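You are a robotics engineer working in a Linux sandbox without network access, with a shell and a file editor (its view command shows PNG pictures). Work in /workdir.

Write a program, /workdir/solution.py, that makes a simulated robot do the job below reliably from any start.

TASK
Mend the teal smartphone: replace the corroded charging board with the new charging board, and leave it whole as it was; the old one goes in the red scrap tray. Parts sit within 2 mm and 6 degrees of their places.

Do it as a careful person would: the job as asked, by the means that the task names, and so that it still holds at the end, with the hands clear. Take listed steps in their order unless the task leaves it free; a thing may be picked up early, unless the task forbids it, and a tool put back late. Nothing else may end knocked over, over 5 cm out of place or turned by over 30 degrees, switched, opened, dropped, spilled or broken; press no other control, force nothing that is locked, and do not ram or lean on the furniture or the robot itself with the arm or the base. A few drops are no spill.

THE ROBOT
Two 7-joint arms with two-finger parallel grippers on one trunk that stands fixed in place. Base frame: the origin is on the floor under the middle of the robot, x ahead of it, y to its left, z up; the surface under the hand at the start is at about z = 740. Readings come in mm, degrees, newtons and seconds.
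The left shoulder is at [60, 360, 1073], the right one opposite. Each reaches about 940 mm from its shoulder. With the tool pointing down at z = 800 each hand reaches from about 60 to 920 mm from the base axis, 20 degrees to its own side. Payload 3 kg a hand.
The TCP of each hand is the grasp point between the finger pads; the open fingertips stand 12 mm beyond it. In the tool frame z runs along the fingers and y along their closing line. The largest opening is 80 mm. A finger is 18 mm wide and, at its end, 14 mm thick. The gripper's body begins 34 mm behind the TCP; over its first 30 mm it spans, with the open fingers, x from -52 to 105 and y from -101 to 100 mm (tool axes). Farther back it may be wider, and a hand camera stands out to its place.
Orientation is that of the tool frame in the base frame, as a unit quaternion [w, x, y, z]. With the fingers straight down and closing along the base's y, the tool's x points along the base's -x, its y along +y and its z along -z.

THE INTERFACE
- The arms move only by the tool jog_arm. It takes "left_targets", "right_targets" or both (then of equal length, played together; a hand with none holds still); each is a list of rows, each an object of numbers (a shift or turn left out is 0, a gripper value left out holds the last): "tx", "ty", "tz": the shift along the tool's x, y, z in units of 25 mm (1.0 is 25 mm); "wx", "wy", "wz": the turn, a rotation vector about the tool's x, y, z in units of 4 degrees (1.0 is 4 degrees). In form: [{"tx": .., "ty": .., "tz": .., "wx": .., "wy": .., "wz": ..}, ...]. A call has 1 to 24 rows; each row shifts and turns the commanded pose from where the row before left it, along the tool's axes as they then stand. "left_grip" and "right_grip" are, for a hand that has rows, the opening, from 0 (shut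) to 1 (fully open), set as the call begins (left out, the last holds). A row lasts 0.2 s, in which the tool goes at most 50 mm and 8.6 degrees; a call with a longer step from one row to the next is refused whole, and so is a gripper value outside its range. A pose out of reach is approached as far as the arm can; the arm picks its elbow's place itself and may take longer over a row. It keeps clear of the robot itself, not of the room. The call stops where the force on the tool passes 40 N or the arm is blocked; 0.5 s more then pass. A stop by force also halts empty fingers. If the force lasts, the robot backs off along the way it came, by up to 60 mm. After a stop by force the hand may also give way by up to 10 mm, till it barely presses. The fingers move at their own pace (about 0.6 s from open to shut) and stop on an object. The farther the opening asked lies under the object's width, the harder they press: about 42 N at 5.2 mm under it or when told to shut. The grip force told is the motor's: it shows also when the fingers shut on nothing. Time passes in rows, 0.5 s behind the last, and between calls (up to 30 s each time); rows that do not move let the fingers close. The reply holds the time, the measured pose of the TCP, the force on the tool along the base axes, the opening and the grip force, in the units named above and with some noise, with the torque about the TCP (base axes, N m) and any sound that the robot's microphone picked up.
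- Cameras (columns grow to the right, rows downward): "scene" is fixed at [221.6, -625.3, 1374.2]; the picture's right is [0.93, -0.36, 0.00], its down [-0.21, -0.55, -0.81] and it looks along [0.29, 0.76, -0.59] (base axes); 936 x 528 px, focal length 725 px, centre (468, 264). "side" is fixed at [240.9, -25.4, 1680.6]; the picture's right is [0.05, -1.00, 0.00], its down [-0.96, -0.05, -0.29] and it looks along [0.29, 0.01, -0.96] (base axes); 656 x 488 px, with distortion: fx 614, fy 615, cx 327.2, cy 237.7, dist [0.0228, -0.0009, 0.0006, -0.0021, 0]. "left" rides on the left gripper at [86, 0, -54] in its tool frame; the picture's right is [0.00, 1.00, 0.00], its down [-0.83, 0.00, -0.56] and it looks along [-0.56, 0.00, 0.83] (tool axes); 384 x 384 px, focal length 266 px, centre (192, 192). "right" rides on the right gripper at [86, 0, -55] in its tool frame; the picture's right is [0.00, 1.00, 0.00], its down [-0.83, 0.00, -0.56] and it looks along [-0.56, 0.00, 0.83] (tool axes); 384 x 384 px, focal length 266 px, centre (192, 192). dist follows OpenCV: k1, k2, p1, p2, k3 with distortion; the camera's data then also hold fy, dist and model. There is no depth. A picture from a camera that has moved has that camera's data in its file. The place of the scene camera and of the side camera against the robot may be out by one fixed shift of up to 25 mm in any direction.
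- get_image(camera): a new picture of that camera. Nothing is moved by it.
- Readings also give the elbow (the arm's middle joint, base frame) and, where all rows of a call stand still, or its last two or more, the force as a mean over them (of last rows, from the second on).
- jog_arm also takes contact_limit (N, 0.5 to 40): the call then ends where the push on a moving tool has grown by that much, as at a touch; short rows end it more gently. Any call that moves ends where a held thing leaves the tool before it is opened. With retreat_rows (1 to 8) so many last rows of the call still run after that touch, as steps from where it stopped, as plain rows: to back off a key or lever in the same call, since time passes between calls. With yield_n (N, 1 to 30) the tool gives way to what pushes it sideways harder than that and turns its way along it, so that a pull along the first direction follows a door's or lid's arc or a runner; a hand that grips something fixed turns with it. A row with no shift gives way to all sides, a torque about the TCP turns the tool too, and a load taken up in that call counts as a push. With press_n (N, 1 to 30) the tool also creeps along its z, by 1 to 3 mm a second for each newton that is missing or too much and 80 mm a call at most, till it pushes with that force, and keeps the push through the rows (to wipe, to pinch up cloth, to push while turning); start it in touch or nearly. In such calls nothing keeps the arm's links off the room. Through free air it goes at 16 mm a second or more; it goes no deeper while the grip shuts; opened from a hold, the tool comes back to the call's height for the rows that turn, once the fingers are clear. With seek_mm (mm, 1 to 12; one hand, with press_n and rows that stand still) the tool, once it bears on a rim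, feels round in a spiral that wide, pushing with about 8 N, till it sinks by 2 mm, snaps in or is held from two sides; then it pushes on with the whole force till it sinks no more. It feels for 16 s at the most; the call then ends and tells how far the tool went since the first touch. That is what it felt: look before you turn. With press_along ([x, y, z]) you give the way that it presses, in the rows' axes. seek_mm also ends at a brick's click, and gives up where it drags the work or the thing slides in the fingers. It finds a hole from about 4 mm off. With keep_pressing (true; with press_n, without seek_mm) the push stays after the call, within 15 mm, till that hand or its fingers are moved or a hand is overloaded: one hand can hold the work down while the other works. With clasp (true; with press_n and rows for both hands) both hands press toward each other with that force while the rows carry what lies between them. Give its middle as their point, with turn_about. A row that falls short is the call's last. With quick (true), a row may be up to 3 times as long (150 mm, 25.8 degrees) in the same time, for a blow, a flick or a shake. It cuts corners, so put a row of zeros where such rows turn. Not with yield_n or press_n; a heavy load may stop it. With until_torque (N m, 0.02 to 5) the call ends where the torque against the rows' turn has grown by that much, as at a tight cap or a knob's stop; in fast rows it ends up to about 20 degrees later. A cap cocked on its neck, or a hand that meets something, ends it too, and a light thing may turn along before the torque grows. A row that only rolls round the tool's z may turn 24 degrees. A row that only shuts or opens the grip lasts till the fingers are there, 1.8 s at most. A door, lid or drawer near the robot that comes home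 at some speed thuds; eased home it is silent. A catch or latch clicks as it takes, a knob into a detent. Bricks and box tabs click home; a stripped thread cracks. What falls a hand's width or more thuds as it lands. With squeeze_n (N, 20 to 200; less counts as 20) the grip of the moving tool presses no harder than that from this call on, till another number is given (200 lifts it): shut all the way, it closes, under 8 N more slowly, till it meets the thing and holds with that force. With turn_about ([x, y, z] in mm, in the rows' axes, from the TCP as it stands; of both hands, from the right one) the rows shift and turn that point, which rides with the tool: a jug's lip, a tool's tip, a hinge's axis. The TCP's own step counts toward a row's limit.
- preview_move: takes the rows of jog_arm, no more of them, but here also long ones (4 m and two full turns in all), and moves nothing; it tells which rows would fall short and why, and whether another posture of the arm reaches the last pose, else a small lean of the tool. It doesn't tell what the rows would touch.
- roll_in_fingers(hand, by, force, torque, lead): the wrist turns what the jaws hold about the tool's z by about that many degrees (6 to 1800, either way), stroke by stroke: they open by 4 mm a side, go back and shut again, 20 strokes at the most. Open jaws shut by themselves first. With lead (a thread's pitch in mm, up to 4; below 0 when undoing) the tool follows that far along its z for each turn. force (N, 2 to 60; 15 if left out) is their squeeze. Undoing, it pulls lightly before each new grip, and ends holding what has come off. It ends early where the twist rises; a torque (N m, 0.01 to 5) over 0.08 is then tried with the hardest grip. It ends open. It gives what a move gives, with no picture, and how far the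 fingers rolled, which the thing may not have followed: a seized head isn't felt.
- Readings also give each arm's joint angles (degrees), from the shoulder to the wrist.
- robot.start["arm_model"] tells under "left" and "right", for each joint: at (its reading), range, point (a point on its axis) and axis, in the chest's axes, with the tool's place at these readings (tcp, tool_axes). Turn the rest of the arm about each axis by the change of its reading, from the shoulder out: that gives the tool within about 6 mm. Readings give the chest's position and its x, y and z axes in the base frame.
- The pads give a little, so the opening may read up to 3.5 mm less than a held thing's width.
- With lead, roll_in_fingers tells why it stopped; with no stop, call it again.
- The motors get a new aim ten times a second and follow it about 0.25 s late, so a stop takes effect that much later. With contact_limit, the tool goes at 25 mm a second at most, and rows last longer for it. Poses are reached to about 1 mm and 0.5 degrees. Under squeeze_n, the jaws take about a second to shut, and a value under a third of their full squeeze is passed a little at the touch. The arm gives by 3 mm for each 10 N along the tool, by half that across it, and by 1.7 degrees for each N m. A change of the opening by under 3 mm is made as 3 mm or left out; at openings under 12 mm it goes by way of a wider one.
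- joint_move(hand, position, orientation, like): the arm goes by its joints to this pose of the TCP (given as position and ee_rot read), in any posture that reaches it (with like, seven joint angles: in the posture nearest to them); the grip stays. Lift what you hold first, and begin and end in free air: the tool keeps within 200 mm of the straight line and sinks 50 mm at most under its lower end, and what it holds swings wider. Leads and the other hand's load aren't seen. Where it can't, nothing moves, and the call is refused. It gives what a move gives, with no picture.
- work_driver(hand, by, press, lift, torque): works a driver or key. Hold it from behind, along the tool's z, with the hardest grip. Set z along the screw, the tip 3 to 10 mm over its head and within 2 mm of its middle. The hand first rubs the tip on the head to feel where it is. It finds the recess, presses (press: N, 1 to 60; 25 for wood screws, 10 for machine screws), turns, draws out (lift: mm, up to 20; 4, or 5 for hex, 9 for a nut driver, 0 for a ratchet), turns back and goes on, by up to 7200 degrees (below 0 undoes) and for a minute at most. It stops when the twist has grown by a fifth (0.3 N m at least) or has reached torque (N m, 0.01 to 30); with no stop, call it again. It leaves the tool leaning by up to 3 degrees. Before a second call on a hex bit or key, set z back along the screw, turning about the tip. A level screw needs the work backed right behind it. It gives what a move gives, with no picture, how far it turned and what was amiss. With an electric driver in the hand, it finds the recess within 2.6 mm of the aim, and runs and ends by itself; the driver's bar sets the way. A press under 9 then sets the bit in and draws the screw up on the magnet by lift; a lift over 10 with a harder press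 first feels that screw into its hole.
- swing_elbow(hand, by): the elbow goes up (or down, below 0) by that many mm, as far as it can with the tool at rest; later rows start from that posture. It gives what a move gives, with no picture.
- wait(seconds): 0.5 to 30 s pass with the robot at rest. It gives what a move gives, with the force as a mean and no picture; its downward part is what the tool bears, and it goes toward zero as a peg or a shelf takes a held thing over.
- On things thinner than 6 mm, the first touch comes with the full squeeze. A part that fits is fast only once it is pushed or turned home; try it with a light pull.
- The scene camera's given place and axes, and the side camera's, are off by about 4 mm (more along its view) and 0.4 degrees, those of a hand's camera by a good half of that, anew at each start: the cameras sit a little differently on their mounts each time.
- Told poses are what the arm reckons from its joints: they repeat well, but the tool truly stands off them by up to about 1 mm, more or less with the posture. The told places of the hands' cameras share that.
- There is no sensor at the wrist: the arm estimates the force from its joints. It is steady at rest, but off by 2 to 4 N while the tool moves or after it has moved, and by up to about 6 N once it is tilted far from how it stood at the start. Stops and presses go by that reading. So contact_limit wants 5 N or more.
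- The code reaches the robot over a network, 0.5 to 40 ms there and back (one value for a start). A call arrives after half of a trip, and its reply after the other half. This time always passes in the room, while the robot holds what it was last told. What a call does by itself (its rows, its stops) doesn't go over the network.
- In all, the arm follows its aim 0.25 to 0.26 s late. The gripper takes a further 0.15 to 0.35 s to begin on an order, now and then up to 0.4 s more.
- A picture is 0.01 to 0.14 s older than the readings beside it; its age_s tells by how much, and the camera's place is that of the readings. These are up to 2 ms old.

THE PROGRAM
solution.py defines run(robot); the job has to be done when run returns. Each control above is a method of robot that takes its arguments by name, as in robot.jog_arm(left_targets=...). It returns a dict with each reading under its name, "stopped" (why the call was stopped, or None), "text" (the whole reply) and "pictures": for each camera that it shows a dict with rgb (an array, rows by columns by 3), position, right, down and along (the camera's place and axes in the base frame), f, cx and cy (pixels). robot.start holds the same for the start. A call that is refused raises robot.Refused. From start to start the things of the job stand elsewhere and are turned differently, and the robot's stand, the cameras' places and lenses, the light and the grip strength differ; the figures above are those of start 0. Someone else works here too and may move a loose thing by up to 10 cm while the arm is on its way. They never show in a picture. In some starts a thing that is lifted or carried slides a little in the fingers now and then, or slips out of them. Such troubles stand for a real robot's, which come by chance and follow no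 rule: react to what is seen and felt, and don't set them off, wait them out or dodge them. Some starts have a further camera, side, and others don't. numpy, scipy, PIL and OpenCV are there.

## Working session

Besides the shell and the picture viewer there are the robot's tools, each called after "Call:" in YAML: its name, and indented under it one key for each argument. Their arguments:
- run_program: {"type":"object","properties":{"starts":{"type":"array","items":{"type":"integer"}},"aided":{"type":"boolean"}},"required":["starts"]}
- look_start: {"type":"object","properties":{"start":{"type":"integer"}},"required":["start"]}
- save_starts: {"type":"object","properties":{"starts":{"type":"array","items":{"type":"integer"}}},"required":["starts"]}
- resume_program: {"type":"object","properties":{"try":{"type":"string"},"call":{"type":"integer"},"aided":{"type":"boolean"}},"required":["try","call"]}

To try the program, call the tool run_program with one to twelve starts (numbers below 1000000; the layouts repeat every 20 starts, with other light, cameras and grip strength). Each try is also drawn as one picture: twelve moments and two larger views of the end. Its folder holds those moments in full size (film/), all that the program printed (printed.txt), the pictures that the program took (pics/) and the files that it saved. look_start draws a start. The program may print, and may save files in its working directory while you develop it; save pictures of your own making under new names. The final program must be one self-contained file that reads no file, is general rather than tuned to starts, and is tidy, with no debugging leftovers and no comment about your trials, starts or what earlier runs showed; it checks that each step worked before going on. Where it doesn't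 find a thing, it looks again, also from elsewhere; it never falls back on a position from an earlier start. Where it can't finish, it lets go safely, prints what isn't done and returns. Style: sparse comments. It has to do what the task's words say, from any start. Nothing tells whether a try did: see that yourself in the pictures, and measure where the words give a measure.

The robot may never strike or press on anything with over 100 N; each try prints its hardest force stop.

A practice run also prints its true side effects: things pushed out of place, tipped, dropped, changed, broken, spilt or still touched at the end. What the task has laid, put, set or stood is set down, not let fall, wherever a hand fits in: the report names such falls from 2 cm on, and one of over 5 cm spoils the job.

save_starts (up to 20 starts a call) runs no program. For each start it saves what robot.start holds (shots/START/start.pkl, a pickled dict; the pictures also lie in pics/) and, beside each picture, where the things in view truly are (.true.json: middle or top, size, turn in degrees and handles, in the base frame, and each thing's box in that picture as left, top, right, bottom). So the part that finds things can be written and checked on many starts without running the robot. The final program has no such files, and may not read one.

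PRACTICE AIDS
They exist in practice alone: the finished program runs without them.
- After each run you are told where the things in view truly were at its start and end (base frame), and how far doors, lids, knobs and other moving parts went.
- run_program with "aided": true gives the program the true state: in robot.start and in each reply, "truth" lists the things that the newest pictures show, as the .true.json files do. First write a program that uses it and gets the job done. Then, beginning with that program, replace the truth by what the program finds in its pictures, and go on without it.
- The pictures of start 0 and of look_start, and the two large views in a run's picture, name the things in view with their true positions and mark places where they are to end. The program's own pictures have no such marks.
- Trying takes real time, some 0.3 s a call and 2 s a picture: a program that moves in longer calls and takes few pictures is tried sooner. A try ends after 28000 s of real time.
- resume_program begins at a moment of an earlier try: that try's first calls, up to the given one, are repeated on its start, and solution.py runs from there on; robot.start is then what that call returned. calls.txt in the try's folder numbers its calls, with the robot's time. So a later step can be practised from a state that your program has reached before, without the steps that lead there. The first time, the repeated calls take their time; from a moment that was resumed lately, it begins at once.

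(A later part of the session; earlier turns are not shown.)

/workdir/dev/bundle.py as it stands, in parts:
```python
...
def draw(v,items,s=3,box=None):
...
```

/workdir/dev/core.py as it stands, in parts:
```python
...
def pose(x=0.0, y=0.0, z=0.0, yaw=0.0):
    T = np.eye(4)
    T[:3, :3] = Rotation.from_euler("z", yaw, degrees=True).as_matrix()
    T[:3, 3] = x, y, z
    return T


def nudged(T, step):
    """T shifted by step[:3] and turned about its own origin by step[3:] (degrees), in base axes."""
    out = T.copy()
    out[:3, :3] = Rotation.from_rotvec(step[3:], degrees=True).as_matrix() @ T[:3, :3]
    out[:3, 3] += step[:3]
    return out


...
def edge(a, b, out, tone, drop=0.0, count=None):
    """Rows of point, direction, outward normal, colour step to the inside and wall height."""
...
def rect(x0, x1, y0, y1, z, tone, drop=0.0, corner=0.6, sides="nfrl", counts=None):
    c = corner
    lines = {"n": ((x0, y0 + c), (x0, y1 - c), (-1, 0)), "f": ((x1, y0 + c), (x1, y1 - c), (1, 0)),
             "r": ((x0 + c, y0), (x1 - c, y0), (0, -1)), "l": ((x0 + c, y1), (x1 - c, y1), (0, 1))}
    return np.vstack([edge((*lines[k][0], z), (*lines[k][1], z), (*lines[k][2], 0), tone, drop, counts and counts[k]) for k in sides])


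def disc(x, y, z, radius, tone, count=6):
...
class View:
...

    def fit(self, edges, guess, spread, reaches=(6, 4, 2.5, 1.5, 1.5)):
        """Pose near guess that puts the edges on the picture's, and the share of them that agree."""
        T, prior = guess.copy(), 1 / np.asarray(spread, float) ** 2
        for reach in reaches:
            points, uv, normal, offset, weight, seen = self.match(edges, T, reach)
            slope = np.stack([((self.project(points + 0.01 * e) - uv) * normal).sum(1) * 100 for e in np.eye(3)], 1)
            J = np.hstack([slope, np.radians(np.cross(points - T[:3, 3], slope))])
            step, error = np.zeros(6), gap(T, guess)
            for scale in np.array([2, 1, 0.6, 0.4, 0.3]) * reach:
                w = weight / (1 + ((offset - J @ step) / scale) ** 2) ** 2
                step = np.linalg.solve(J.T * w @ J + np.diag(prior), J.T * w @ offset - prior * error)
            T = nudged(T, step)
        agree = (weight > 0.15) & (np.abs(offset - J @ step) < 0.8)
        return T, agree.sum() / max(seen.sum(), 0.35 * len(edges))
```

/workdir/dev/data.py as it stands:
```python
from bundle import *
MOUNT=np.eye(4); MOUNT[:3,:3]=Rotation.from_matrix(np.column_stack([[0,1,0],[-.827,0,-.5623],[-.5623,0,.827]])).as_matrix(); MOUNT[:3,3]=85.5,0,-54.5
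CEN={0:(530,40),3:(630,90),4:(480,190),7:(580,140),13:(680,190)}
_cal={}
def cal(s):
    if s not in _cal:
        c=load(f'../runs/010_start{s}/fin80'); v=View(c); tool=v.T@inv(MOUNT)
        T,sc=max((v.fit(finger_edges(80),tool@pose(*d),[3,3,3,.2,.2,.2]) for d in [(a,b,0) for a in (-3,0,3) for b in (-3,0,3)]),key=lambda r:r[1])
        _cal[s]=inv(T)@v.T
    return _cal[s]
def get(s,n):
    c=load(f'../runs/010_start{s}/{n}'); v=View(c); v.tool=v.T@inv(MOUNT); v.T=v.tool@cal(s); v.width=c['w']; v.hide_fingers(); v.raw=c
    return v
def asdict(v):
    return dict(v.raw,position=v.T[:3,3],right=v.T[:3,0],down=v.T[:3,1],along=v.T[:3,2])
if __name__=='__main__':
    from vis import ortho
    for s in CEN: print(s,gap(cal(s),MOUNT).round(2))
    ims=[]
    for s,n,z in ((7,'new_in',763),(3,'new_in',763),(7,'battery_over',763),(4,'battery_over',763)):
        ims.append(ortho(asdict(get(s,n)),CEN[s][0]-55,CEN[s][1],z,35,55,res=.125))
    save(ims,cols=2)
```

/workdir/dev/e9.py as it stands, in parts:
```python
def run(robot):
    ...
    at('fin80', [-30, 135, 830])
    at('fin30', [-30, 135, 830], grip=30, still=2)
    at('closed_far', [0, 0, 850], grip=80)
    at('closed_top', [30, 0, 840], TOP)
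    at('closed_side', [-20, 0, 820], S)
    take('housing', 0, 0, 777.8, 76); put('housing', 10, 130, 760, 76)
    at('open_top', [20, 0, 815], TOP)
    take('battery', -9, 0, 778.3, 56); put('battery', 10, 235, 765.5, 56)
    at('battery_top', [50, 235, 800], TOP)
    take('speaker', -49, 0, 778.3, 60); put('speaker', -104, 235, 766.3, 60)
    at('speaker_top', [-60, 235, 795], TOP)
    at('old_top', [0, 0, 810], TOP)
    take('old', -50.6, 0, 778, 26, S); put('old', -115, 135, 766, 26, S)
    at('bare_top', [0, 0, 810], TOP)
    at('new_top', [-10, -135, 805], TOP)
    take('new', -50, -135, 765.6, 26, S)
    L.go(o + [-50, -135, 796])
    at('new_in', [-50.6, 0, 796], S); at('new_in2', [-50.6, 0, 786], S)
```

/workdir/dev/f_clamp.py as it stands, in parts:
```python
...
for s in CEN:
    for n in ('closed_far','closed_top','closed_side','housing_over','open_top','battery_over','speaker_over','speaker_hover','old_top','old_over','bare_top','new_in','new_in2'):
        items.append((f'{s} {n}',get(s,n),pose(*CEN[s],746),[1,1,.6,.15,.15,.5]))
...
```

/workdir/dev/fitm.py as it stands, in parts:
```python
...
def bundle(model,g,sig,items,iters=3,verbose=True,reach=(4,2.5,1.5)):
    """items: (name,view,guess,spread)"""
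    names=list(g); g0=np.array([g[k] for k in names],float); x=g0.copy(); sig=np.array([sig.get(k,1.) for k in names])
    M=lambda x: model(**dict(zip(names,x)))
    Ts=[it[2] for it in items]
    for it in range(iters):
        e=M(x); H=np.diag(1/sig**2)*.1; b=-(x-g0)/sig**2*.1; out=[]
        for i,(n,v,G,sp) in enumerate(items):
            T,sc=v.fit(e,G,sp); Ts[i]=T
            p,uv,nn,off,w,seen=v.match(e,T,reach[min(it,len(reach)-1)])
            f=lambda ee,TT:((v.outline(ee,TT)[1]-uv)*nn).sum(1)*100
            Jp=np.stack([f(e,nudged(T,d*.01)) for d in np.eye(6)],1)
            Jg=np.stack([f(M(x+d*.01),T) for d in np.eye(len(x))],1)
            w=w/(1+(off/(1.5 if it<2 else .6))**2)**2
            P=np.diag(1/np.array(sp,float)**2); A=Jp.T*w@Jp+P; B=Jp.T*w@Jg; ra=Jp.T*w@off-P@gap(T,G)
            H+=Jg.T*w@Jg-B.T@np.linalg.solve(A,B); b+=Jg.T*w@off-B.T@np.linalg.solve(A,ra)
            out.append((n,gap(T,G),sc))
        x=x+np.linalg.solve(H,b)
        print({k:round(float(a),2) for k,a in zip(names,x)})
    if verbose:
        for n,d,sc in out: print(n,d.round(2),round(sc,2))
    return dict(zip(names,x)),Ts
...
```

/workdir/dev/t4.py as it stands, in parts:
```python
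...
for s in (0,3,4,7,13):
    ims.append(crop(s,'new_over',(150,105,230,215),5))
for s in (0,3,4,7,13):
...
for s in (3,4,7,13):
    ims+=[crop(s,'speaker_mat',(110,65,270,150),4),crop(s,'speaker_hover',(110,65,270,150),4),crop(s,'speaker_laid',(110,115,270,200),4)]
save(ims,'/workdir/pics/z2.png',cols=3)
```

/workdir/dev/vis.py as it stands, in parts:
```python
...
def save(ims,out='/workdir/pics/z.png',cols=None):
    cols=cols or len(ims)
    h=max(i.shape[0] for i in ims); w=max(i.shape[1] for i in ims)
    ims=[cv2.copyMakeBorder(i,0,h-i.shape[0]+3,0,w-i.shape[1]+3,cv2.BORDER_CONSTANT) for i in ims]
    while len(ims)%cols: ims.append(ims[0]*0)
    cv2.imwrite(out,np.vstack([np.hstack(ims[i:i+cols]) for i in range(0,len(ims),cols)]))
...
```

View /workdir/pics/z.png

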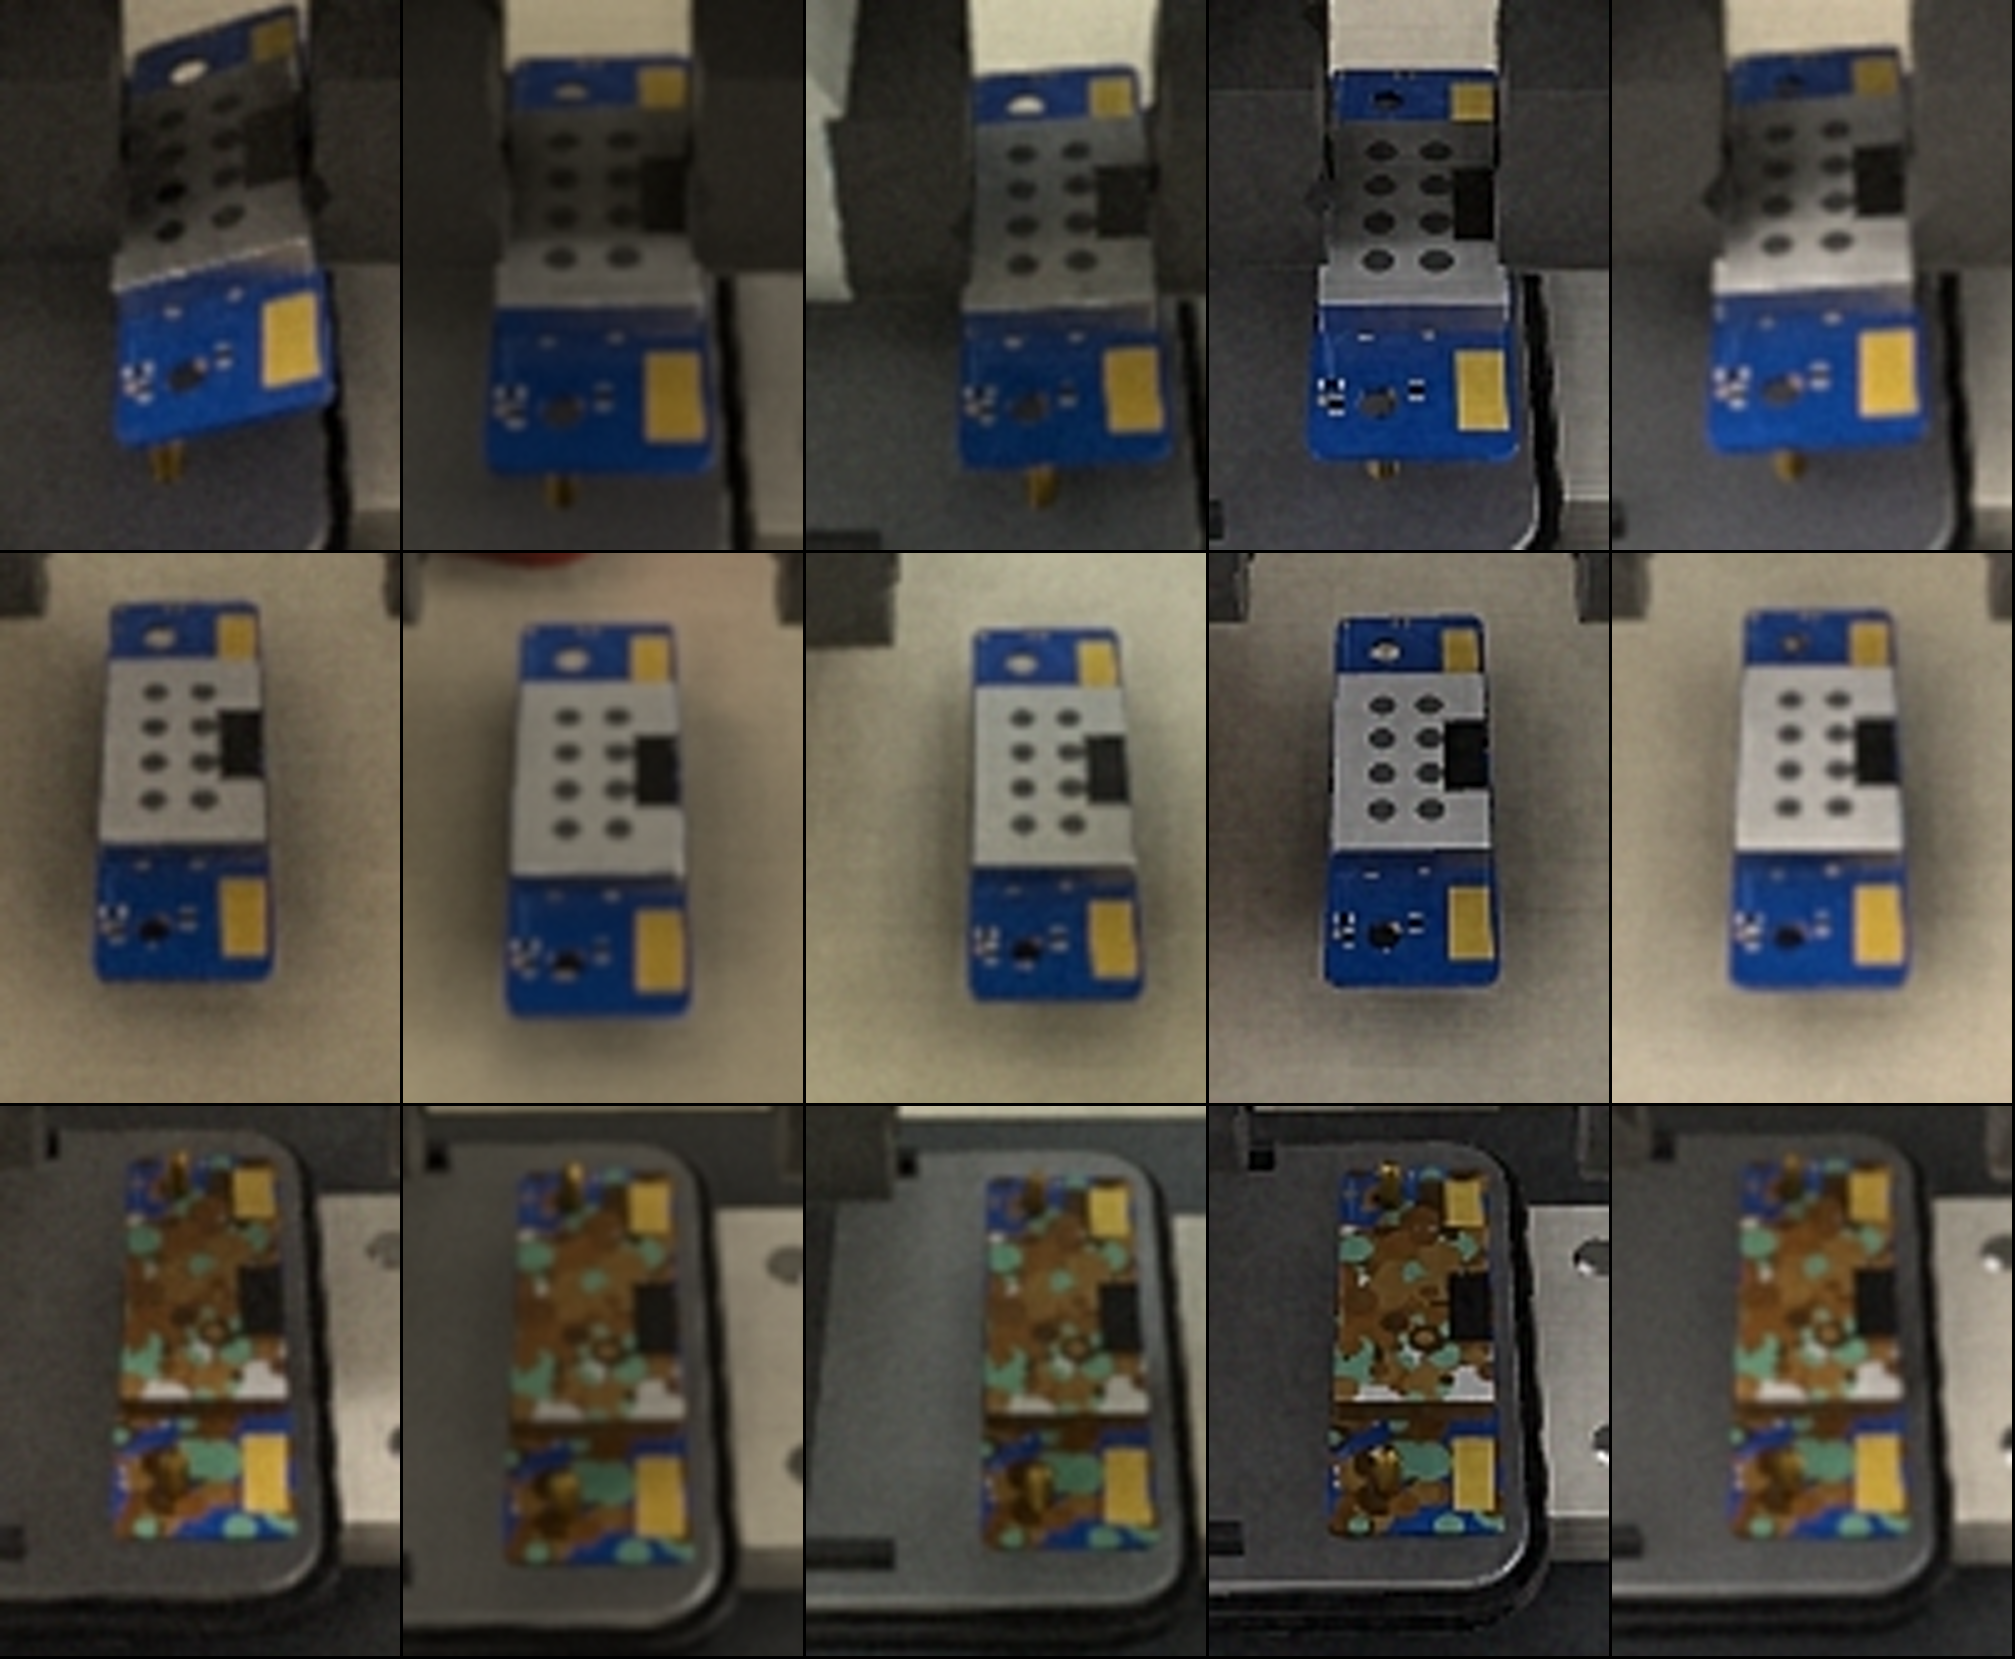

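View /workdir/pics/z2.png

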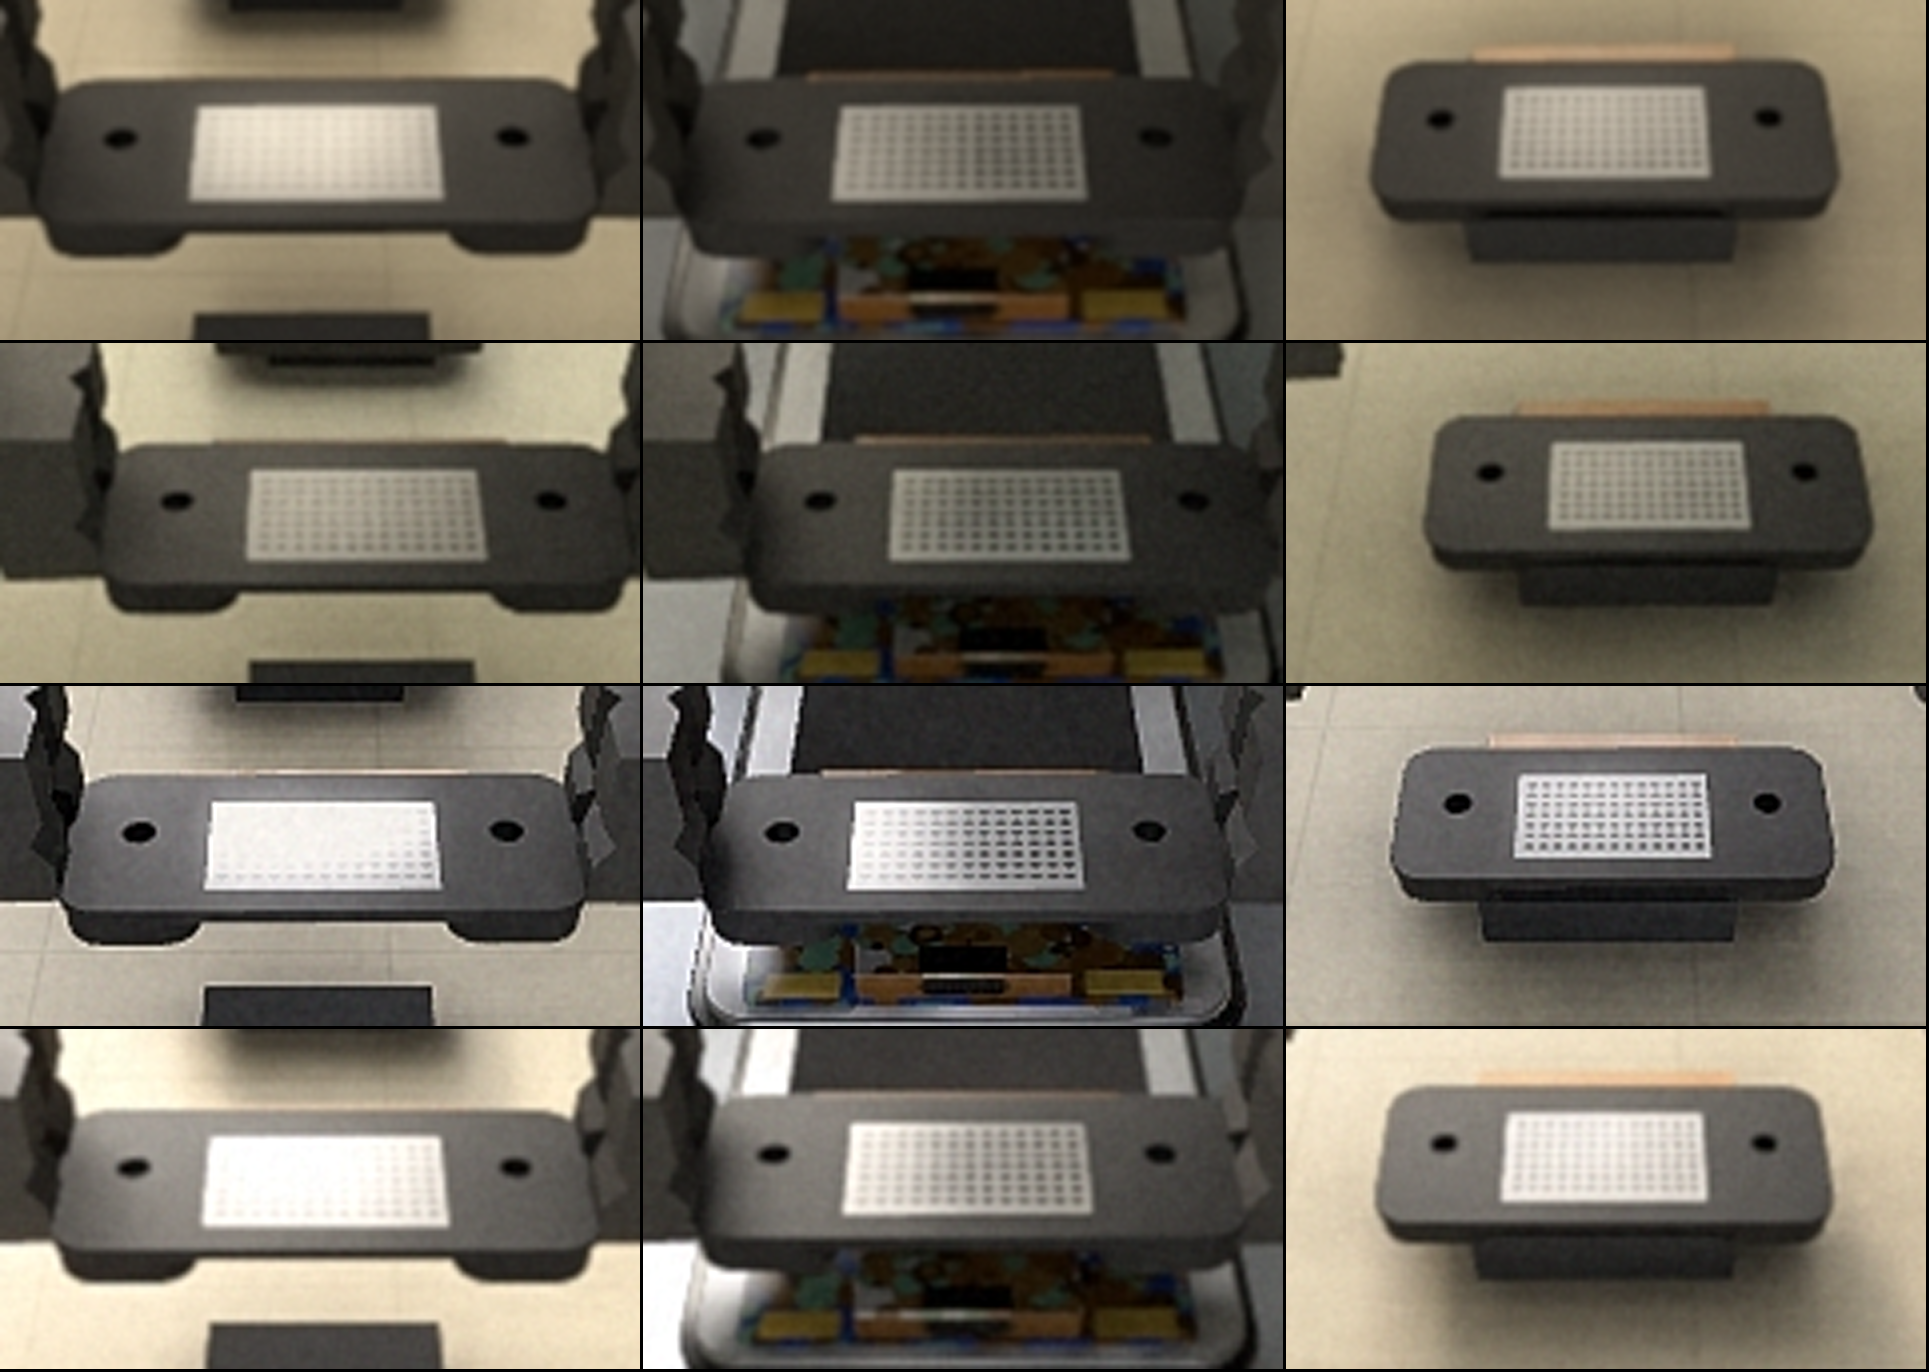

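```bash
cd /workdir/dev; cat > f_parts.py <<'E'
from fitm import *
import sys
CL=np.vstack([rect(-82.9,82.9,-45.9,45.9,8.4,DARK,8.7,corner=7,counts=dict(n=20,f=12,l=30,r=30)),
      rect(-74.1,-62.2,-20,20,16.1,LIGHT,7,sides='nlr',counts=dict(n=24,l=10,r=10)),
      rect(-74.1,-62.2,-20,20,16.1,LIGHT,0,sides='f',counts=dict(f=16))])
def clamp(s,v): return v.fit(CL,pose(*CEN[s],746),[1,1,.6,.15,.15,.5])[0]
def board(hx,hy,zp,sy,px0,px1,py0,py1,dx0,dx1,dy0,dy1,r,ox,oy):
    rows=[rect(-hx,hx,-hy,hy,zp,BLUE,zp,corner=1.5,sides='lr'),
          rect(-hx,hx,-sy,sy,4,GOLD,corner=1,sides='lr'),
          rect(-hx,ox,-oy,oy,4,DARK,sides='lr'),edge((ox,-1,4),(ox,1,4),(1,0,0),DARK)]
    for s in (1,-1):
        rows+=[edge((hx,s*13.5,zp),(hx,s*21.5,zp),(1,0,0),BLUE,zp),rect(px0,px1,*sorted((s*py0,s*py1)),zp,GOLD)]
        rows+=[disc(x,s*y,4,r,DARK,4) for x in (dx0,dx1) for y in (dy0,dy1)]
    return np.vstack(rows)
def speaker(hx,hy,gx0,gx1,gy,ox,oy,r,arch,foot):
    rows=[rect(-hx,hx,-hy,hy,6,DARK,6,corner=3.5,sides='lr'),rect(-hx,hx,-hy,hy,6,DARK,corner=3.5,sides='f'),
          edge((-hx,-11,6),(-hx,11,6),(-1,0,0),DARK,arch),rect(gx0,gx1,-gy,gy,6,LIGHT)]
    for s in (1,-1): rows+=[edge((-hx,s*16,6),(-hx,s*21.5,6),(-1,0,0),DARK,foot),disc(ox,s*oy,6,r,DARK,12)]
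    return np.vstack(rows)
def battery(hx,hy,bx0,bx1,by,px0,px1,y0,pitch,pw,drop):
    rows=[rect(-hx,bx0,-hy,hy,5,DARK,drop,corner=2,sides='nlr'),rect(bx0,bx1,-by,by,5,ORANGE,corner=1)]
    rows+=[rect(px0,px1,y0-k*pitch-pw,y0-k*pitch+pw,5,(0,1,.2)) for k in range(3)]
    return np.vstack(rows)
def arc(x,y,z,r,a0,a1,tone,drop,n):
    rows=[]
    for a in np.radians(a0+(a1-a0)*(np.arange(n)+.5)/n):
        out=np.array([math.cos(a),math.sin(a),0]); mid,side=(x,y,z)+r*out,.1*np.array([-out[1],out[0],0])
        rows.append(edge(mid-side,mid+side,out,tone,drop,1))
    return np.vstack(rows)
def housing(hx,hy,z,drop,r,ix0,ix1,iy0,iy1,fx,fy,fr):
    rows=[rect(-hx,hx,-hy,hy,z,TEAL,drop,corner=9,counts=dict(n=30,f=20,l=40,r=40)),rect(ix0,ix1,iy0,iy1,9,-np.array(TEAL),corner=4),disc(fx,fy,9,fr,LIGHT,8)]
    rows+=[arc(a*(hx-r),b*(hy-r),z,r,k*90,k*90+90,TEAL,drop,5) for k,(a,b) in enumerate(((1,1),(-1,1),(-1,-1),(1,-1)))]
    return np.vstack(rows)
def inhand(v,z,yaw=0):
    T=v.tool.copy(); T[:3,:3]=T[:3,:3]@np.diag([-1,1,-1.])@pose(yaw=yaw)[:3,:3]; return T@pose(0,0,-z)
if __name__=='__main__':
  w=sys.argv[1]; items=[]; S=[1,1,.2,.2,.2,1]; H=[1.5,1.5,1,3,3,1.5]
  for s in CEN:
    x,y=CEN[s]
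    if w=='board':
        model=board; g=dict(hx=7.5,hy=23,zp=1.2,sy=11.5,px0=-7,px1=-3.5,py0=13,py1=21,dx0=2.5,dx1=-2,dy0=2.25,dy1=6.75,r=1.1,ox=-3.5,oy=4.3); sig=dict(hx=.05,hy=.05)
        for n in('new_top','new_over'): items.append((f'{s} {n}',get(s,n),pose(x-50,y-135,753),[1,1,.5,.2,.2,.5]))
        for n in('new_hover','new_in','new_in2'): v=get(s,n); items.append((f'{s} {n}',v,inhand(v,12.6,90),[1.5,1.5,1,3,8,1.5]))
    if w=='speaker':
        model=speaker; g=dict(hx=10.5,hy=25,gx0=-7.5,gx1=5.5,gy=11.3,ox=1,oy=18,r=1.6,arch=2,foot=6); sig=dict(oy=.02,hx=.1)
        for n in('open_top','battery_over','speaker_over'): v=get(s,n); items.append((f'{s} {n}',v,clamp(s,v)@pose(-49,0,19),S))
        for n in('speaker_hover','speaker_mat')[:1+(s>0)]: v=get(s,n); items.append((f'{s} {n}',v,inhand(v,13.3),H))
        for n in('speaker_laid','speaker_top')[:2*(s>0)]: v=get(s,n); items.append((f'{s} {n}',v,pose(x-104,y+235,753),[2,2,.5,.5,.5,2]))
    if w=='battery':
        model=battery; g=dict(hx=29.5,hy=23,bx0=18,bx1=29.2,by=22.7,px0=21.5,px1=27.7,y0=-4.05,pitch=5.1,pw=1.85,drop=5); sig=dict(hx=.1,hy=.1)
        for n in('open_top','battery_over'): v=get(s,n); items.append((f'{s} {n}',v,clamp(s,v)@pose(-9,0,20),S))
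        for n in('battery_hover','battery_mat'): v=get(s,n); items.append((f'{s} {n}',v,inhand(v,12.3),H))
        for n in('battery_laid','battery_top'): v=get(s,n); items.append((f'{s} {n}',v,pose(x+10,y+235,753),[2,2,.5,.5,.5,2]))
    if w=='housing':
        model=housing; g=dict(hx=62,hy=30,z=8.5,drop=8.5,r=9,ix0=28,ix1=55,iy0=7,iy1=24,fx=34,fy=15.5,fr=2.4); sig=dict(hx=.1,hy=.1)
        for n in('closed_far','closed_top','closed_side','housing_over'): v=get(s,n); items.append((f'{s} {n}',v,clamp(s,v)@pose(0,0,18),S))
        for n in('housing_hover','housing_mat'): v=get(s,n); items.append((f'{s} {n}',v,inhand(v,13.8),H))
        for n in('housing_laid',): v=get(s,n); items.append((f'{s} {n}',v,pose(x+10,y+130-8*(s in(0,13)),746),[2,2,.5,.2,.2,2]))
  g,Ts=bundle(model,g,sig,items,iters=5)
  k=len(items)//5
  save([draw(items[i][1],[(model(**g),Ts[i])],3,(90,90,294,384) if w!='housing' else (40,40,344,384)) for i in range(len(items)-k-1,len(items))][-6:],cols=3)
E
python3 f_parts.py board; python3 f_parts.py speaker
```

```text
{'hx': 7.46, 'hy': 22.67, 'zp': 0.89, 'sy': 11.24, 'px0': -6.83, 'px1': -3.22, 'py0': 12.74, 'py1': 20.75, 'dx0': 2.5, 'dx1': -1.82, 'dy0': 2.21, 'dy1': 6.57, 'r': 1.08, 'ox': -3.22, 'oy': 4.27}
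{'hx': 7.44, 'hy': 22.65, 'zp': 0.81, 'sy': 11.18, 'px0': -6.82, 'px1': -3.17, 'py0': 12.66, 'py1': 20.7, 'dx0': 2.51, 'dx1': -1.79, 'dy0': 2.21, 'dy1': 6.56, 'r': 1.07, 'ox': -3.18, 'oy': 4.27}
{'hx': 7.44, 'hy': 22.67, 'zp': 0.78, 'sy': 11.19, 'px0': -6.82, 'px1': -3.17, 'py0': 12.65, 'py1': 20.72, 'dx0': 2.52, 'dx1': -1.81, 'dy0': 2.21, 'dy1': 6.55, 'r': 1.08, 'ox': -3.19, 'oy': 4.26}
{'hx': 7.44, 'hy': 22.68, 'zp': 0.76, 'sy': 11.19, 'px0': -6.82, 'px1': -3.16, 'py0': 12.65, 'py1': 20.72, 'dx0': 2.52, 'dx1': -1.81, 'dy0': 2.2, 'dy1': 6.55, 'r': 1.08, 'ox': -3.19, 'oy': 4.26}
{'hx': 7.44, 'hy': 22.68, 'zp': 0.76, 'sy': 11.18, 'px0': -6.82, 'px1': -3.16, 'py0': 12.65, 'py1': 20.72, 'dx0': 2.52, 'dx1': -1.81, 'dy0': 2.2, 'dy1': 6.55, 'r': 1.08, 'ox': -3.19, 'oy': 4.26}
0 new_top [ 0.83  0.56 -0.06  0.   -0.    0.15] 0.98
0 new_over [ 1.2   0.82 -0.26 -0.02  0.01  0.05] 0.94
0 new_hover [-0.3   0.39  0.77 -0.99 17.58  0.36] 0.88
0 new_in [-0.32  0.3   0.79 -0.67 17.59  0.22] 0.82
0 new_in2 [-0.34  0.46  0.89 -0.9  17.67  0.16] 0.86
3 new_top [ 0.03  0.19  0.01 -0.   -0.    0.03] 0.96
3 new_over [ 0.41  1.21 -0.75  0.06  0.01  0.07] 0.94
3 new_hover [-0.05  1.68 -0.94 -0.43  2.04 -0.  ] 0.89
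3 new_in [-0.04  1.78 -0.92  0.14  2.14  0.11] 0.9
3 new_in2 [-0.04  1.8  -0.91  0.09  2.03  0.05] 0.9
4 new_top [-0.92 -0.57 -0.02  0.   -0.   -0.02] 0.98
4 new_over [-0.51  0.26 -0.34  0.04  0.01 -0.07] 0.94
4 new_hover [ 0.14  0.31 -0.31 -0.22  4.73  0.22] 0.92
4 new_in [ 0.14  0.56 -0.11 -0.01  4.9   0.22] 0.89
4 new_in2 [ 0.14  0.74  0.   -0.05  5.13  0.19] 0.93
7 new_top [-0.79  0.79 -0.05  0.    0.   -0.14] 0.99
7 new_over [-0.42  1.58 -0.63  0.05  0.01 -0.14] 0.93
7 new_hover [ 0.03  1.62 -1.52  0.04  1.22 -0.24] 0.92
7 new_in [-0.2  -0.15 -0.04  6.38  2.54  0.43] 0.53
7 new_in2 [-0.16 -0.38 -0.27  6.15  2.28  0.27] 0.46
13 new_top [-0.91  0.31 -0.02  0.01  0.   -0.03] 0.99
13 new_over [-0.29  0.5  -0.13 -0.02  0.    0.03] 0.94
13 new_hover [ 0.08  0.81 -0.79  0.04  5.52  0.12] 0.91
13 new_in [ 0.07  1.19 -0.55  0.26  5.13  0.02] 0.87
13 new_in2 [ 0.09  1.23 -0.5   0.25  5.1   0.06] 0.9
{'hx': 10.49, 'hy': 24.62, 'gx0': -7.57, 'gx1': 5.63, 'gy': 11.05, 'ox': 0.94, 'oy': 17.88, 'r': 1.52, 'arch': 1.94, 'foot': 5.61}Traceback (most recent call last):
  File "/workdir/dev/f_parts.py", line 59, in <module>
    g,Ts=bundle(model,g,sig,items,iters=5)
         ~~~~~~^^^^^^^^^^^^^^^^^^^^^^^^^^^
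  File "/workdir/dev/fitm.py", line 14, in bundle
    Jg=np.stack([f(M(x+d*.01),T) for d in np.eye(len(x))],1)
                 ~^^^^^^^^^^^^^^
  File "/workdir/dev/fitm.py", line 12, in <lambda>
    f=lambda ee,TT:((v.outline(ee,TT)[1]-uv)*nn).sum(1)*100
                     ~~~~~~~~~~~~~~~~~~~^~~
ValueError: operands could not be broadcast together with shapes (147,2) (149,2) 
```

```bash
cd /workdir/dev; python3 f_parts.py battery; cp ../pics/z.png ../pics/z1.png; python3 f_parts.py housing
```

```text
Traceback (most recent call last):
  File "/workdir/dev/f_parts.py", line 59, in <module>
    g,Ts=bundle(model,g,sig,items,iters=5)
         ~~~~~~^^^^^^^^^^^^^^^^^^^^^^^^^^^
  File "/workdir/dev/fitm.py", line 14, in bundle
    Jg=np.stack([f(M(x+d*.01),T) for d in np.eye(len(x))],1)
                 ~^^^^^^^^^^^^^^
  File "/workdir/dev/fitm.py", line 12, in <lambda>
    f=lambda ee,TT:((v.outline(ee,TT)[1]-uv)*nn).sum(1)*100
                     ~~~~~~~~~~~~~~~~~~~^~~
ValueError: operands could not be broadcast together with shapes (160,2) (154,2) 
Traceback (most recent call last):
  File "/workdir/dev/f_parts.py", line 59, in <module>
    g,Ts=bundle(model,g,sig,items,iters=5)
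         ~~~~~~^^^^^^^^^^^^^^^^^^^^^^^^^^^
  File "/workdir/dev/fitm.py", line 14, in bundle
    Jg=np.stack([f(M(x+d*.01),T) for d in np.eye(len(x))],1)
                 ~^^^^^^^^^^^^^^
  File "/workdir/dev/fitm.py", line 12, in <lambda>
    f=lambda ee,TT:((v.outline(ee,TT)[1]-uv)*nn).sum(1)*100
                     ~~~~~~~~~~~~~~~~~~~^~~
ValueError: operands could not be broadcast together with shapes (202,2) (204,2) 
```

```bash
cd /workdir/dev; python3 - <<'E'
s=open('fitm.py').read()
s=s.replace("Jg=np.stack([f(M(x+d*.01),T) for d in np.eye(len(x))],1)","Jg=np.stack([f(ee,T)*k for ee,k in E],1)")
s=s.replace("e=M(x); H=","e=M(x); E=[(M(x+d*.01),1) if len(M(x+d*.01))==len(e) else (M(x-d*.01),-1) for d in np.eye(len(x))]; H=")
s=s.replace("T,sc=v.fit(e,G,sp); Ts[i]=T","T,sc=max((v.fit(e,G,sp,start=nudged(G,np.array([a,b,0,0,0,0.]))) for a,b in ((0,0),(1.5,0),(-1.5,0),(0,1.5),(0,-1.5))),key=lambda r:r[1]) if it==0 else v.fit(e,G,sp,(2.5,1.5,1.5),start=Ts[i]); Ts[i]=T")
open('fitm.py','w').write(s)
s=open('core.py').read()
s=s.replace("reaches=(6, 4, 2.5, 1.5, 1.5)):","reaches=(6, 4, 2.5, 1.5, 1.5), start=None):").replace("T, prior = guess.copy(), 1 /","T, prior = guess if start is None else start, 1 /")
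open('core.py','w').write(s)
E
python3 f_parts.py speaker; python3 f_parts.py battery; cp ../pics/z.png ../pics/z1.png; python3 f_parts.py housing
```

```text
{'hx': 10.49, 'hy': 24.62, 'gx0': -7.57, 'gx1': 5.63, 'gy': 11.06, 'ox': 0.94, 'oy': 17.88, 'r': 1.52, 'arch': 1.94, 'foot': 5.61}
{'hx': 10.48, 'hy': 24.59, 'gx0': -7.56, 'gx1': 5.67, 'gy': 11.03, 'ox': 0.91, 'oy': 17.84, 'r': 1.53, 'arch': 1.79, 'foot': 5.6}
{'hx': 10.4, 'hy': 24.58, 'gx0': -7.5, 'gx1': 5.71, 'gy': 11.03, 'ox': 0.95, 'oy': 17.85, 'r': 1.52, 'arch': 1.64, 'foot': 5.69}
{'hx': 10.34, 'hy': 24.58, 'gx0': -7.44, 'gx1': 5.75, 'gy': 11.02, 'ox': 1.0, 'oy': 17.86, 'r': 1.51, 'arch': 1.45, 'foot': 5.71}
{'hx': 10.31, 'hy': 24.58, 'gx0': -7.41, 'gx1': 5.77, 'gy': 11.02, 'ox': 1.03, 'oy': 17.86, 'r': 1.51, 'arch': 1.34, 'foot': 5.71}
0 open_top [-0.3  -0.05  0.07 -0.    0.   -0.  ] 0.78
0 battery_over [-0.78 -0.   -0.06 -0.    0.02  0.14] 0.86
0 speaker_over [-1.3  -0.03 -0.13  0.    0.   -0.22] 0.86
0 speaker_hover [-0.68  0.   -0.87 -0.11  0.05  0.24] 0.75
3 open_top [ 0.15 -0.12  0.06 -0.    0.01 -0.09] 0.78
3 battery_over [-0.6  -0.11 -0.1  -0.01  0.    0.02] 0.78
3 speaker_over [-1.21 -0.12 -0.13  0.    0.   -0.16] 0.84
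3 speaker_hover [-0.88 -0.02 -1.51 -0.05  0.03  0.06] 0.69
3 speaker_mat [-0.83 -0.02 -1.53 -0.17  0.79 -0.02] 0.92
3 speaker_laid [-1.02  0.19 -0.34  0.03  0.17  0.2 ] 0.81
3 speaker_top [-0.05 -0.17  0.02 -0.01 -0.03  0.22] 0.88
4 open_top [ 0.02  0.07  0.03 -0.    0.    0.08] 0.77
4 battery_over [-0.66 -0.01 -0.08  0.01  0.01  0.1 ] 0.83
4 speaker_over [-1.16 -0.   -0.1   0.01  0.03  0.  ] 0.88
4 speaker_hover [-1.49 -0.01 -0.79  0.08  0.63  0.11] 0.78
4 speaker_mat [-1.28 -0.02 -0.82  0.05  0.23  0.08] 0.92
4 speaker_laid [-1.87 -0.5  -0.15  0.04  0.2   0.08] 0.84
4 speaker_top [-0.71 -0.75  0.4  -0.02 -0.02  0.04] 0.96
7 open_top [-0.18  0.06  0.05 -0.    0.   -0.06] 0.73
7 battery_over [-0.84 -0.07 -0.04 -0.    0.01 -0.06] 0.86
7 speaker_over [-1.45 -0.06 -0.14 -0.    0.06  0.08] 0.94
7 speaker_hover [-1.    0.05 -2.09 -0.17  0.44  0.12] 0.75
7 speaker_mat [-1.    0.03 -2.06 -0.24  0.52  0.03] 0.93
7 speaker_laid [-1.77 -0.35 -0.48 -0.03  0.2  -0.02] 0.83
7 speaker_top [-1.29  0.06  0.19 -0.05 -0.01 -0.11] 0.9
13 open_top [-0.12 -0.08  0.05  0.    0.01 -0.01] 0.82
13 battery_over [-0.66 -0.1  -0.13 -0.    0.02 -0.03] 0.83
13 speaker_over [-1.35 -0.14 -0.22  0.    0.03  0.04] 0.84
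13 speaker_hover [-1.21 -0.06  0.02 -0.17  0.01  0.05] 0.65
13 speaker_mat [-1.54 -0.04 -1.23  0.07  1.43  0.14] 0.92
13 speaker_laid [-2.19  0.02  0.01  0.09 -0.1  -0.11] 0.82
13 speaker_top [-1.64  0.1   0.05 -0.03 -0.02 -0.05] 0.91
{'hx': 29.64, 'hy': 22.79, 'bx0': 17.1, 'bx1': 28.54, 'by': 22.02, 'px0': 20.59, 'px1': 27.05, 'y0': -4.32, 'pitch': 5.25, 'pw': 1.84, 'drop': 5.44}
{'hx': 29.51, 'hy': 22.74, 'bx0': 17.03, 'bx1': 28.47, 'by': 21.96, 'px0': 20.52, 'px1': 26.99, 'y0': -4.36, 'pitch': 5.26, 'pw': 1.84, 'drop': 4.98}
{'hx': 29.51, 'hy': 22.71, 'bx0': 17.0, 'bx1': 28.44, 'by': 21.94, 'px0': 20.5, 'px1': 26.94, 'y0': -4.36, 'pitch': 5.26, 'pw': 1.83, 'drop': 4.58}
{'hx': 29.51, 'hy': 22.7, 'bx0': 17.0, 'bx1': 28.43, 'by': 21.94, 'px0': 20.49, 'px1': 26.92, 'y0': -4.37, 'pitch': 5.26, 'pw': 1.83, 'drop': 4.35}
{'hx': 29.51, 'hy': 22.69, 'bx0': 17.0, 'bx1': 28.43, 'by': 21.94, 'px0': 20.49, 'px1': 26.92, 'y0': -4.37, 'pitch': 5.26, 'pw': 1.83, 'drop': 4.28}
0 open_top [-0.11  0.1   0.04 -0.   -0.02 -0.03] 0.94
0 battery_over [-0.35  0.09  0.02 -0.01 -0.03 -0.03] 0.82
0 battery_hover [ 0.2  -0.12 -0.07  0.09 -0.58  0.57] 0.83
0 battery_mat [ 1.14 -0.03 -0.58 -0.27 -0.29  0.15] 0.95
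0 battery_laid [ 1.72  0.17 -0.13  0.03 -0.01  0.1 ] 0.99
0 battery_top [ 1.52  0.14 -0.02 -0.04 -0.01  0.12] 0.88
3 open_top [ 0.36  0.09  0.04  0.   -0.02 -0.23] 0.85
3 battery_over [-0.52 -0.05 -0.03  0.02  0.   -0.11] 0.81
3 battery_hover [-2.25  0.11 -0.79  1.17 -2.82  0.87] 0.74
3 battery_mat [ 1.11  0.   -1.6   0.13 -0.03  0.24] 0.81
3 battery_laid [ 0.83 -0.7  -0.55  0.07  0.38  0.21] 1.0
3 battery_top [ 0.95 -0.7  -0.2  -0.03 -0.02  0.21] 0.88
4 open_top [ 0.08 -0.03  0.05  0.   -0.02 -0.23] 0.96
4 battery_over [-0.38 -0.03 -0.07  0.01  0.01 -0.1 ] 0.81
4 battery_hover [-0.77 -0.11 -0.25  0.43 -0.05  0.26] 0.85
4 battery_mat [ 1.57  1.81  1.35  0.83 -5.08  1.54] 0.45
4 battery_laid [-0.16 -0.31 -0.1  -0.06  0.23 -0.03] 0.98
4 battery_top [-0.14 -0.14  0.08  0.01 -0.09 -0.  ] 0.84
7 open_top [-0.08  0.01  0.05  0.01  0.01  0.09] 0.96
7 battery_over [-0.77 -0.06 -0.12  0.01  0.06 -0.04] 0.84
7 battery_hover [-0.03 -0.06 -0.83  0.22  0.54  0.59] 0.89
7 battery_mat [ 0.12  0.04 -1.1   0.04  0.13  0.38] 0.98
7 battery_laid [ 0.19 -0.71 -0.72  0.04  0.6   0.4 ] 0.98
7 battery_top [ 0.42 -0.38 -0.44 -0.02  0.12  0.44] 0.95
13 open_top [-0.02  0.01  0.08 -0.   -0.02 -0.28] 0.94
13 battery_over [-0.47 -0.03 -0.08 -0.01  0.   -0.06] 0.82
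13 battery_hover [-1.25 -0.29 -0.34  0.54  0.42  0.66] 0.86
13 battery_mat [ 2.09  1.63  0.72  0.27 -2.94  0.46] 0.4
13 battery_laid [-0.77 -0.05 -0.09  0.06  0.21  0.02] 0.89
13 battery_top [-0.95  0.17  0.08  0.01 -0.16  0.17] 0.99
{'hx': 61.57, 'hy': 29.72, 'z': 8.36, 'drop': 8.93, 'r': 8.15, 'ix0': 28.26, 'ix1': 54.86, 'iy0': 6.58, 'iy1': 23.21, 'fx': 34.78, 'fy': 14.93, 'fr': 2.04}
{'hx': 61.53, 'hy': 29.71, 'z': 8.34, 'drop': 9.0, 'r': 7.99, 'ix0': 28.31, 'ix1': 54.89, 'iy0': 6.54, 'iy1': 23.15, 'fx': 34.88, 'fy': 14.88, 'fr': 2.07}
{'hx': 61.53, 'hy': 29.71, 'z': 8.32, 'drop': 8.99, 'r': 7.99, 'ix0': 28.31, 'ix1': 54.88, 'iy0': 6.53, 'iy1': 23.14, 'fx': 34.88, 'fy': 14.87, 'fr': 2.08}
{'hx': 61.53, 'hy': 29.71, 'z': 8.32, 'drop': 8.98, 'r': 7.99, 'ix0': 28.31, 'ix1': 54.88, 'iy0': 6.53, 'iy1': 23.14, 'fx': 34.89, 'fy': 14.87, 'fr': 2.09}
{'hx': 61.53, 'hy': 29.71, 'z': 8.32, 'drop': 8.98, 'r': 7.99, 'ix0': 28.31, 'ix1': 54.88, 'iy0': 6.52, 'iy1': 23.14, 'fx': 34.89, 'fy': 14.87, 'fr': 2.09}
0 closed_far [-0.51  0.07  0.2   0.01 -0.05  0.1 ] 0.99
0 closed_top [-0.18  0.15  0.09 -0.01  0.01  0.07] 1.0
0 closed_side [-0.09  0.78 -0.06 -0.09  0.01 -0.02] 1.0
0 housing_over [-0.67  0.01  0.14 -0.01 -0.18  0.03] 1.0
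0 housing_hover [ 0.02  0.   -0.38 -0.14 -0.44  0.17] 0.98
0 housing_mat [ 0.12  0.04 -0.6  -0.19 -0.74  0.16] 1.0
0 housing_laid [ 0.85  0.56  0.21  0.05 -0.3  -0.01] 1.0
3 closed_far [-0.58 -0.02  0.12  0.02 -0.08  0.05] 1.0
3 closed_top [-0.07 -0.08  0.01  0.    0.   -0.04] 1.0
3 closed_side [-0.1   0.61 -0.39  0.13  0.11 -0.07] 1.0
3 housing_over [-0.65 -0.1  -0.07 -0.01  0.03 -0.04] 1.0
3 housing_hover [ 0.26 -0.03  0.36 -0.39  0.13  0.19] 0.97
3 housing_mat [ 0.43  0.03  0.08 -0.08  0.    0.25] 0.99
3 housing_laid [ 0.64 -0.54  0.15  0.05 -0.07  0.24] 1.0
4 closed_far [-0.41 -0.16 -0.   -0.   -0.02 -0.03] 0.98
4 closed_top [ 0.02 -0.03 -0.06 -0.01 -0.01 -0.1 ] 1.0
4 closed_side [-0.04  0.69 -0.09 -0.01  0.06 -0.05] 1.0
4 housing_over [-0.6  -0.07 -0.05  0.04  0.01 -0.02] 1.0
4 housing_hover [-1.07 -0.07  0.11  0.04 -0.44  0.05] 0.99
4 housing_mat [-0.98  0.01 -0.07  0.17 -0.51  0.06] 0.98
4 housing_laid [ 0.86 -0.35 -0.01 -0.04  0.3   0.16] 0.9
7 closed_far [-0.74  0.03 -0.02  0.01  0.04  0.03] 1.0
7 closed_top [-0.53 -0.05 -0.02  0.   -0.    0.08] 1.0
7 closed_side [-0.36  0.54 -0.44  0.01  0.1   0.02] 1.0
7 housing_over [-0.7  -0.02 -0.18 -0.03  0.15 -0.01] 1.0
7 housing_hover [-0.63  0.05 -1.06 -0.23  0.25 -0.09] 0.98
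7 housing_mat [-0.69  0.06 -1.1  -0.05  0.23 -0.11] 1.0
7 housing_laid [-0.9  -0.92 -0.31  0.    0.07  0.  ] 1.0
13 closed_far [-0.54  0.04  0.08  0.01 -0.06  0.17] 0.95
13 closed_top [-0.16  0.01  0.15  0.01  0.03 -0.02] 1.0
13 closed_side [-0.07  0.74 -0.08 -0.04  0.02 -0.01] 1.0
13 housing_over [-0.59 -0.08 -0.07 -0.01 -0.19  0.02] 0.99
13 housing_hover [ 0.12 -0.1  -0.6   0.09 -0.41  0.17] 0.97
13 housing_mat [ 0.22 -0.02 -0.7   0.02 -0.52  0.1 ] 1.0
13 housing_laid [ 0.02  0.01  0.52  0.07 -0.21 -0.03] 1.0
```

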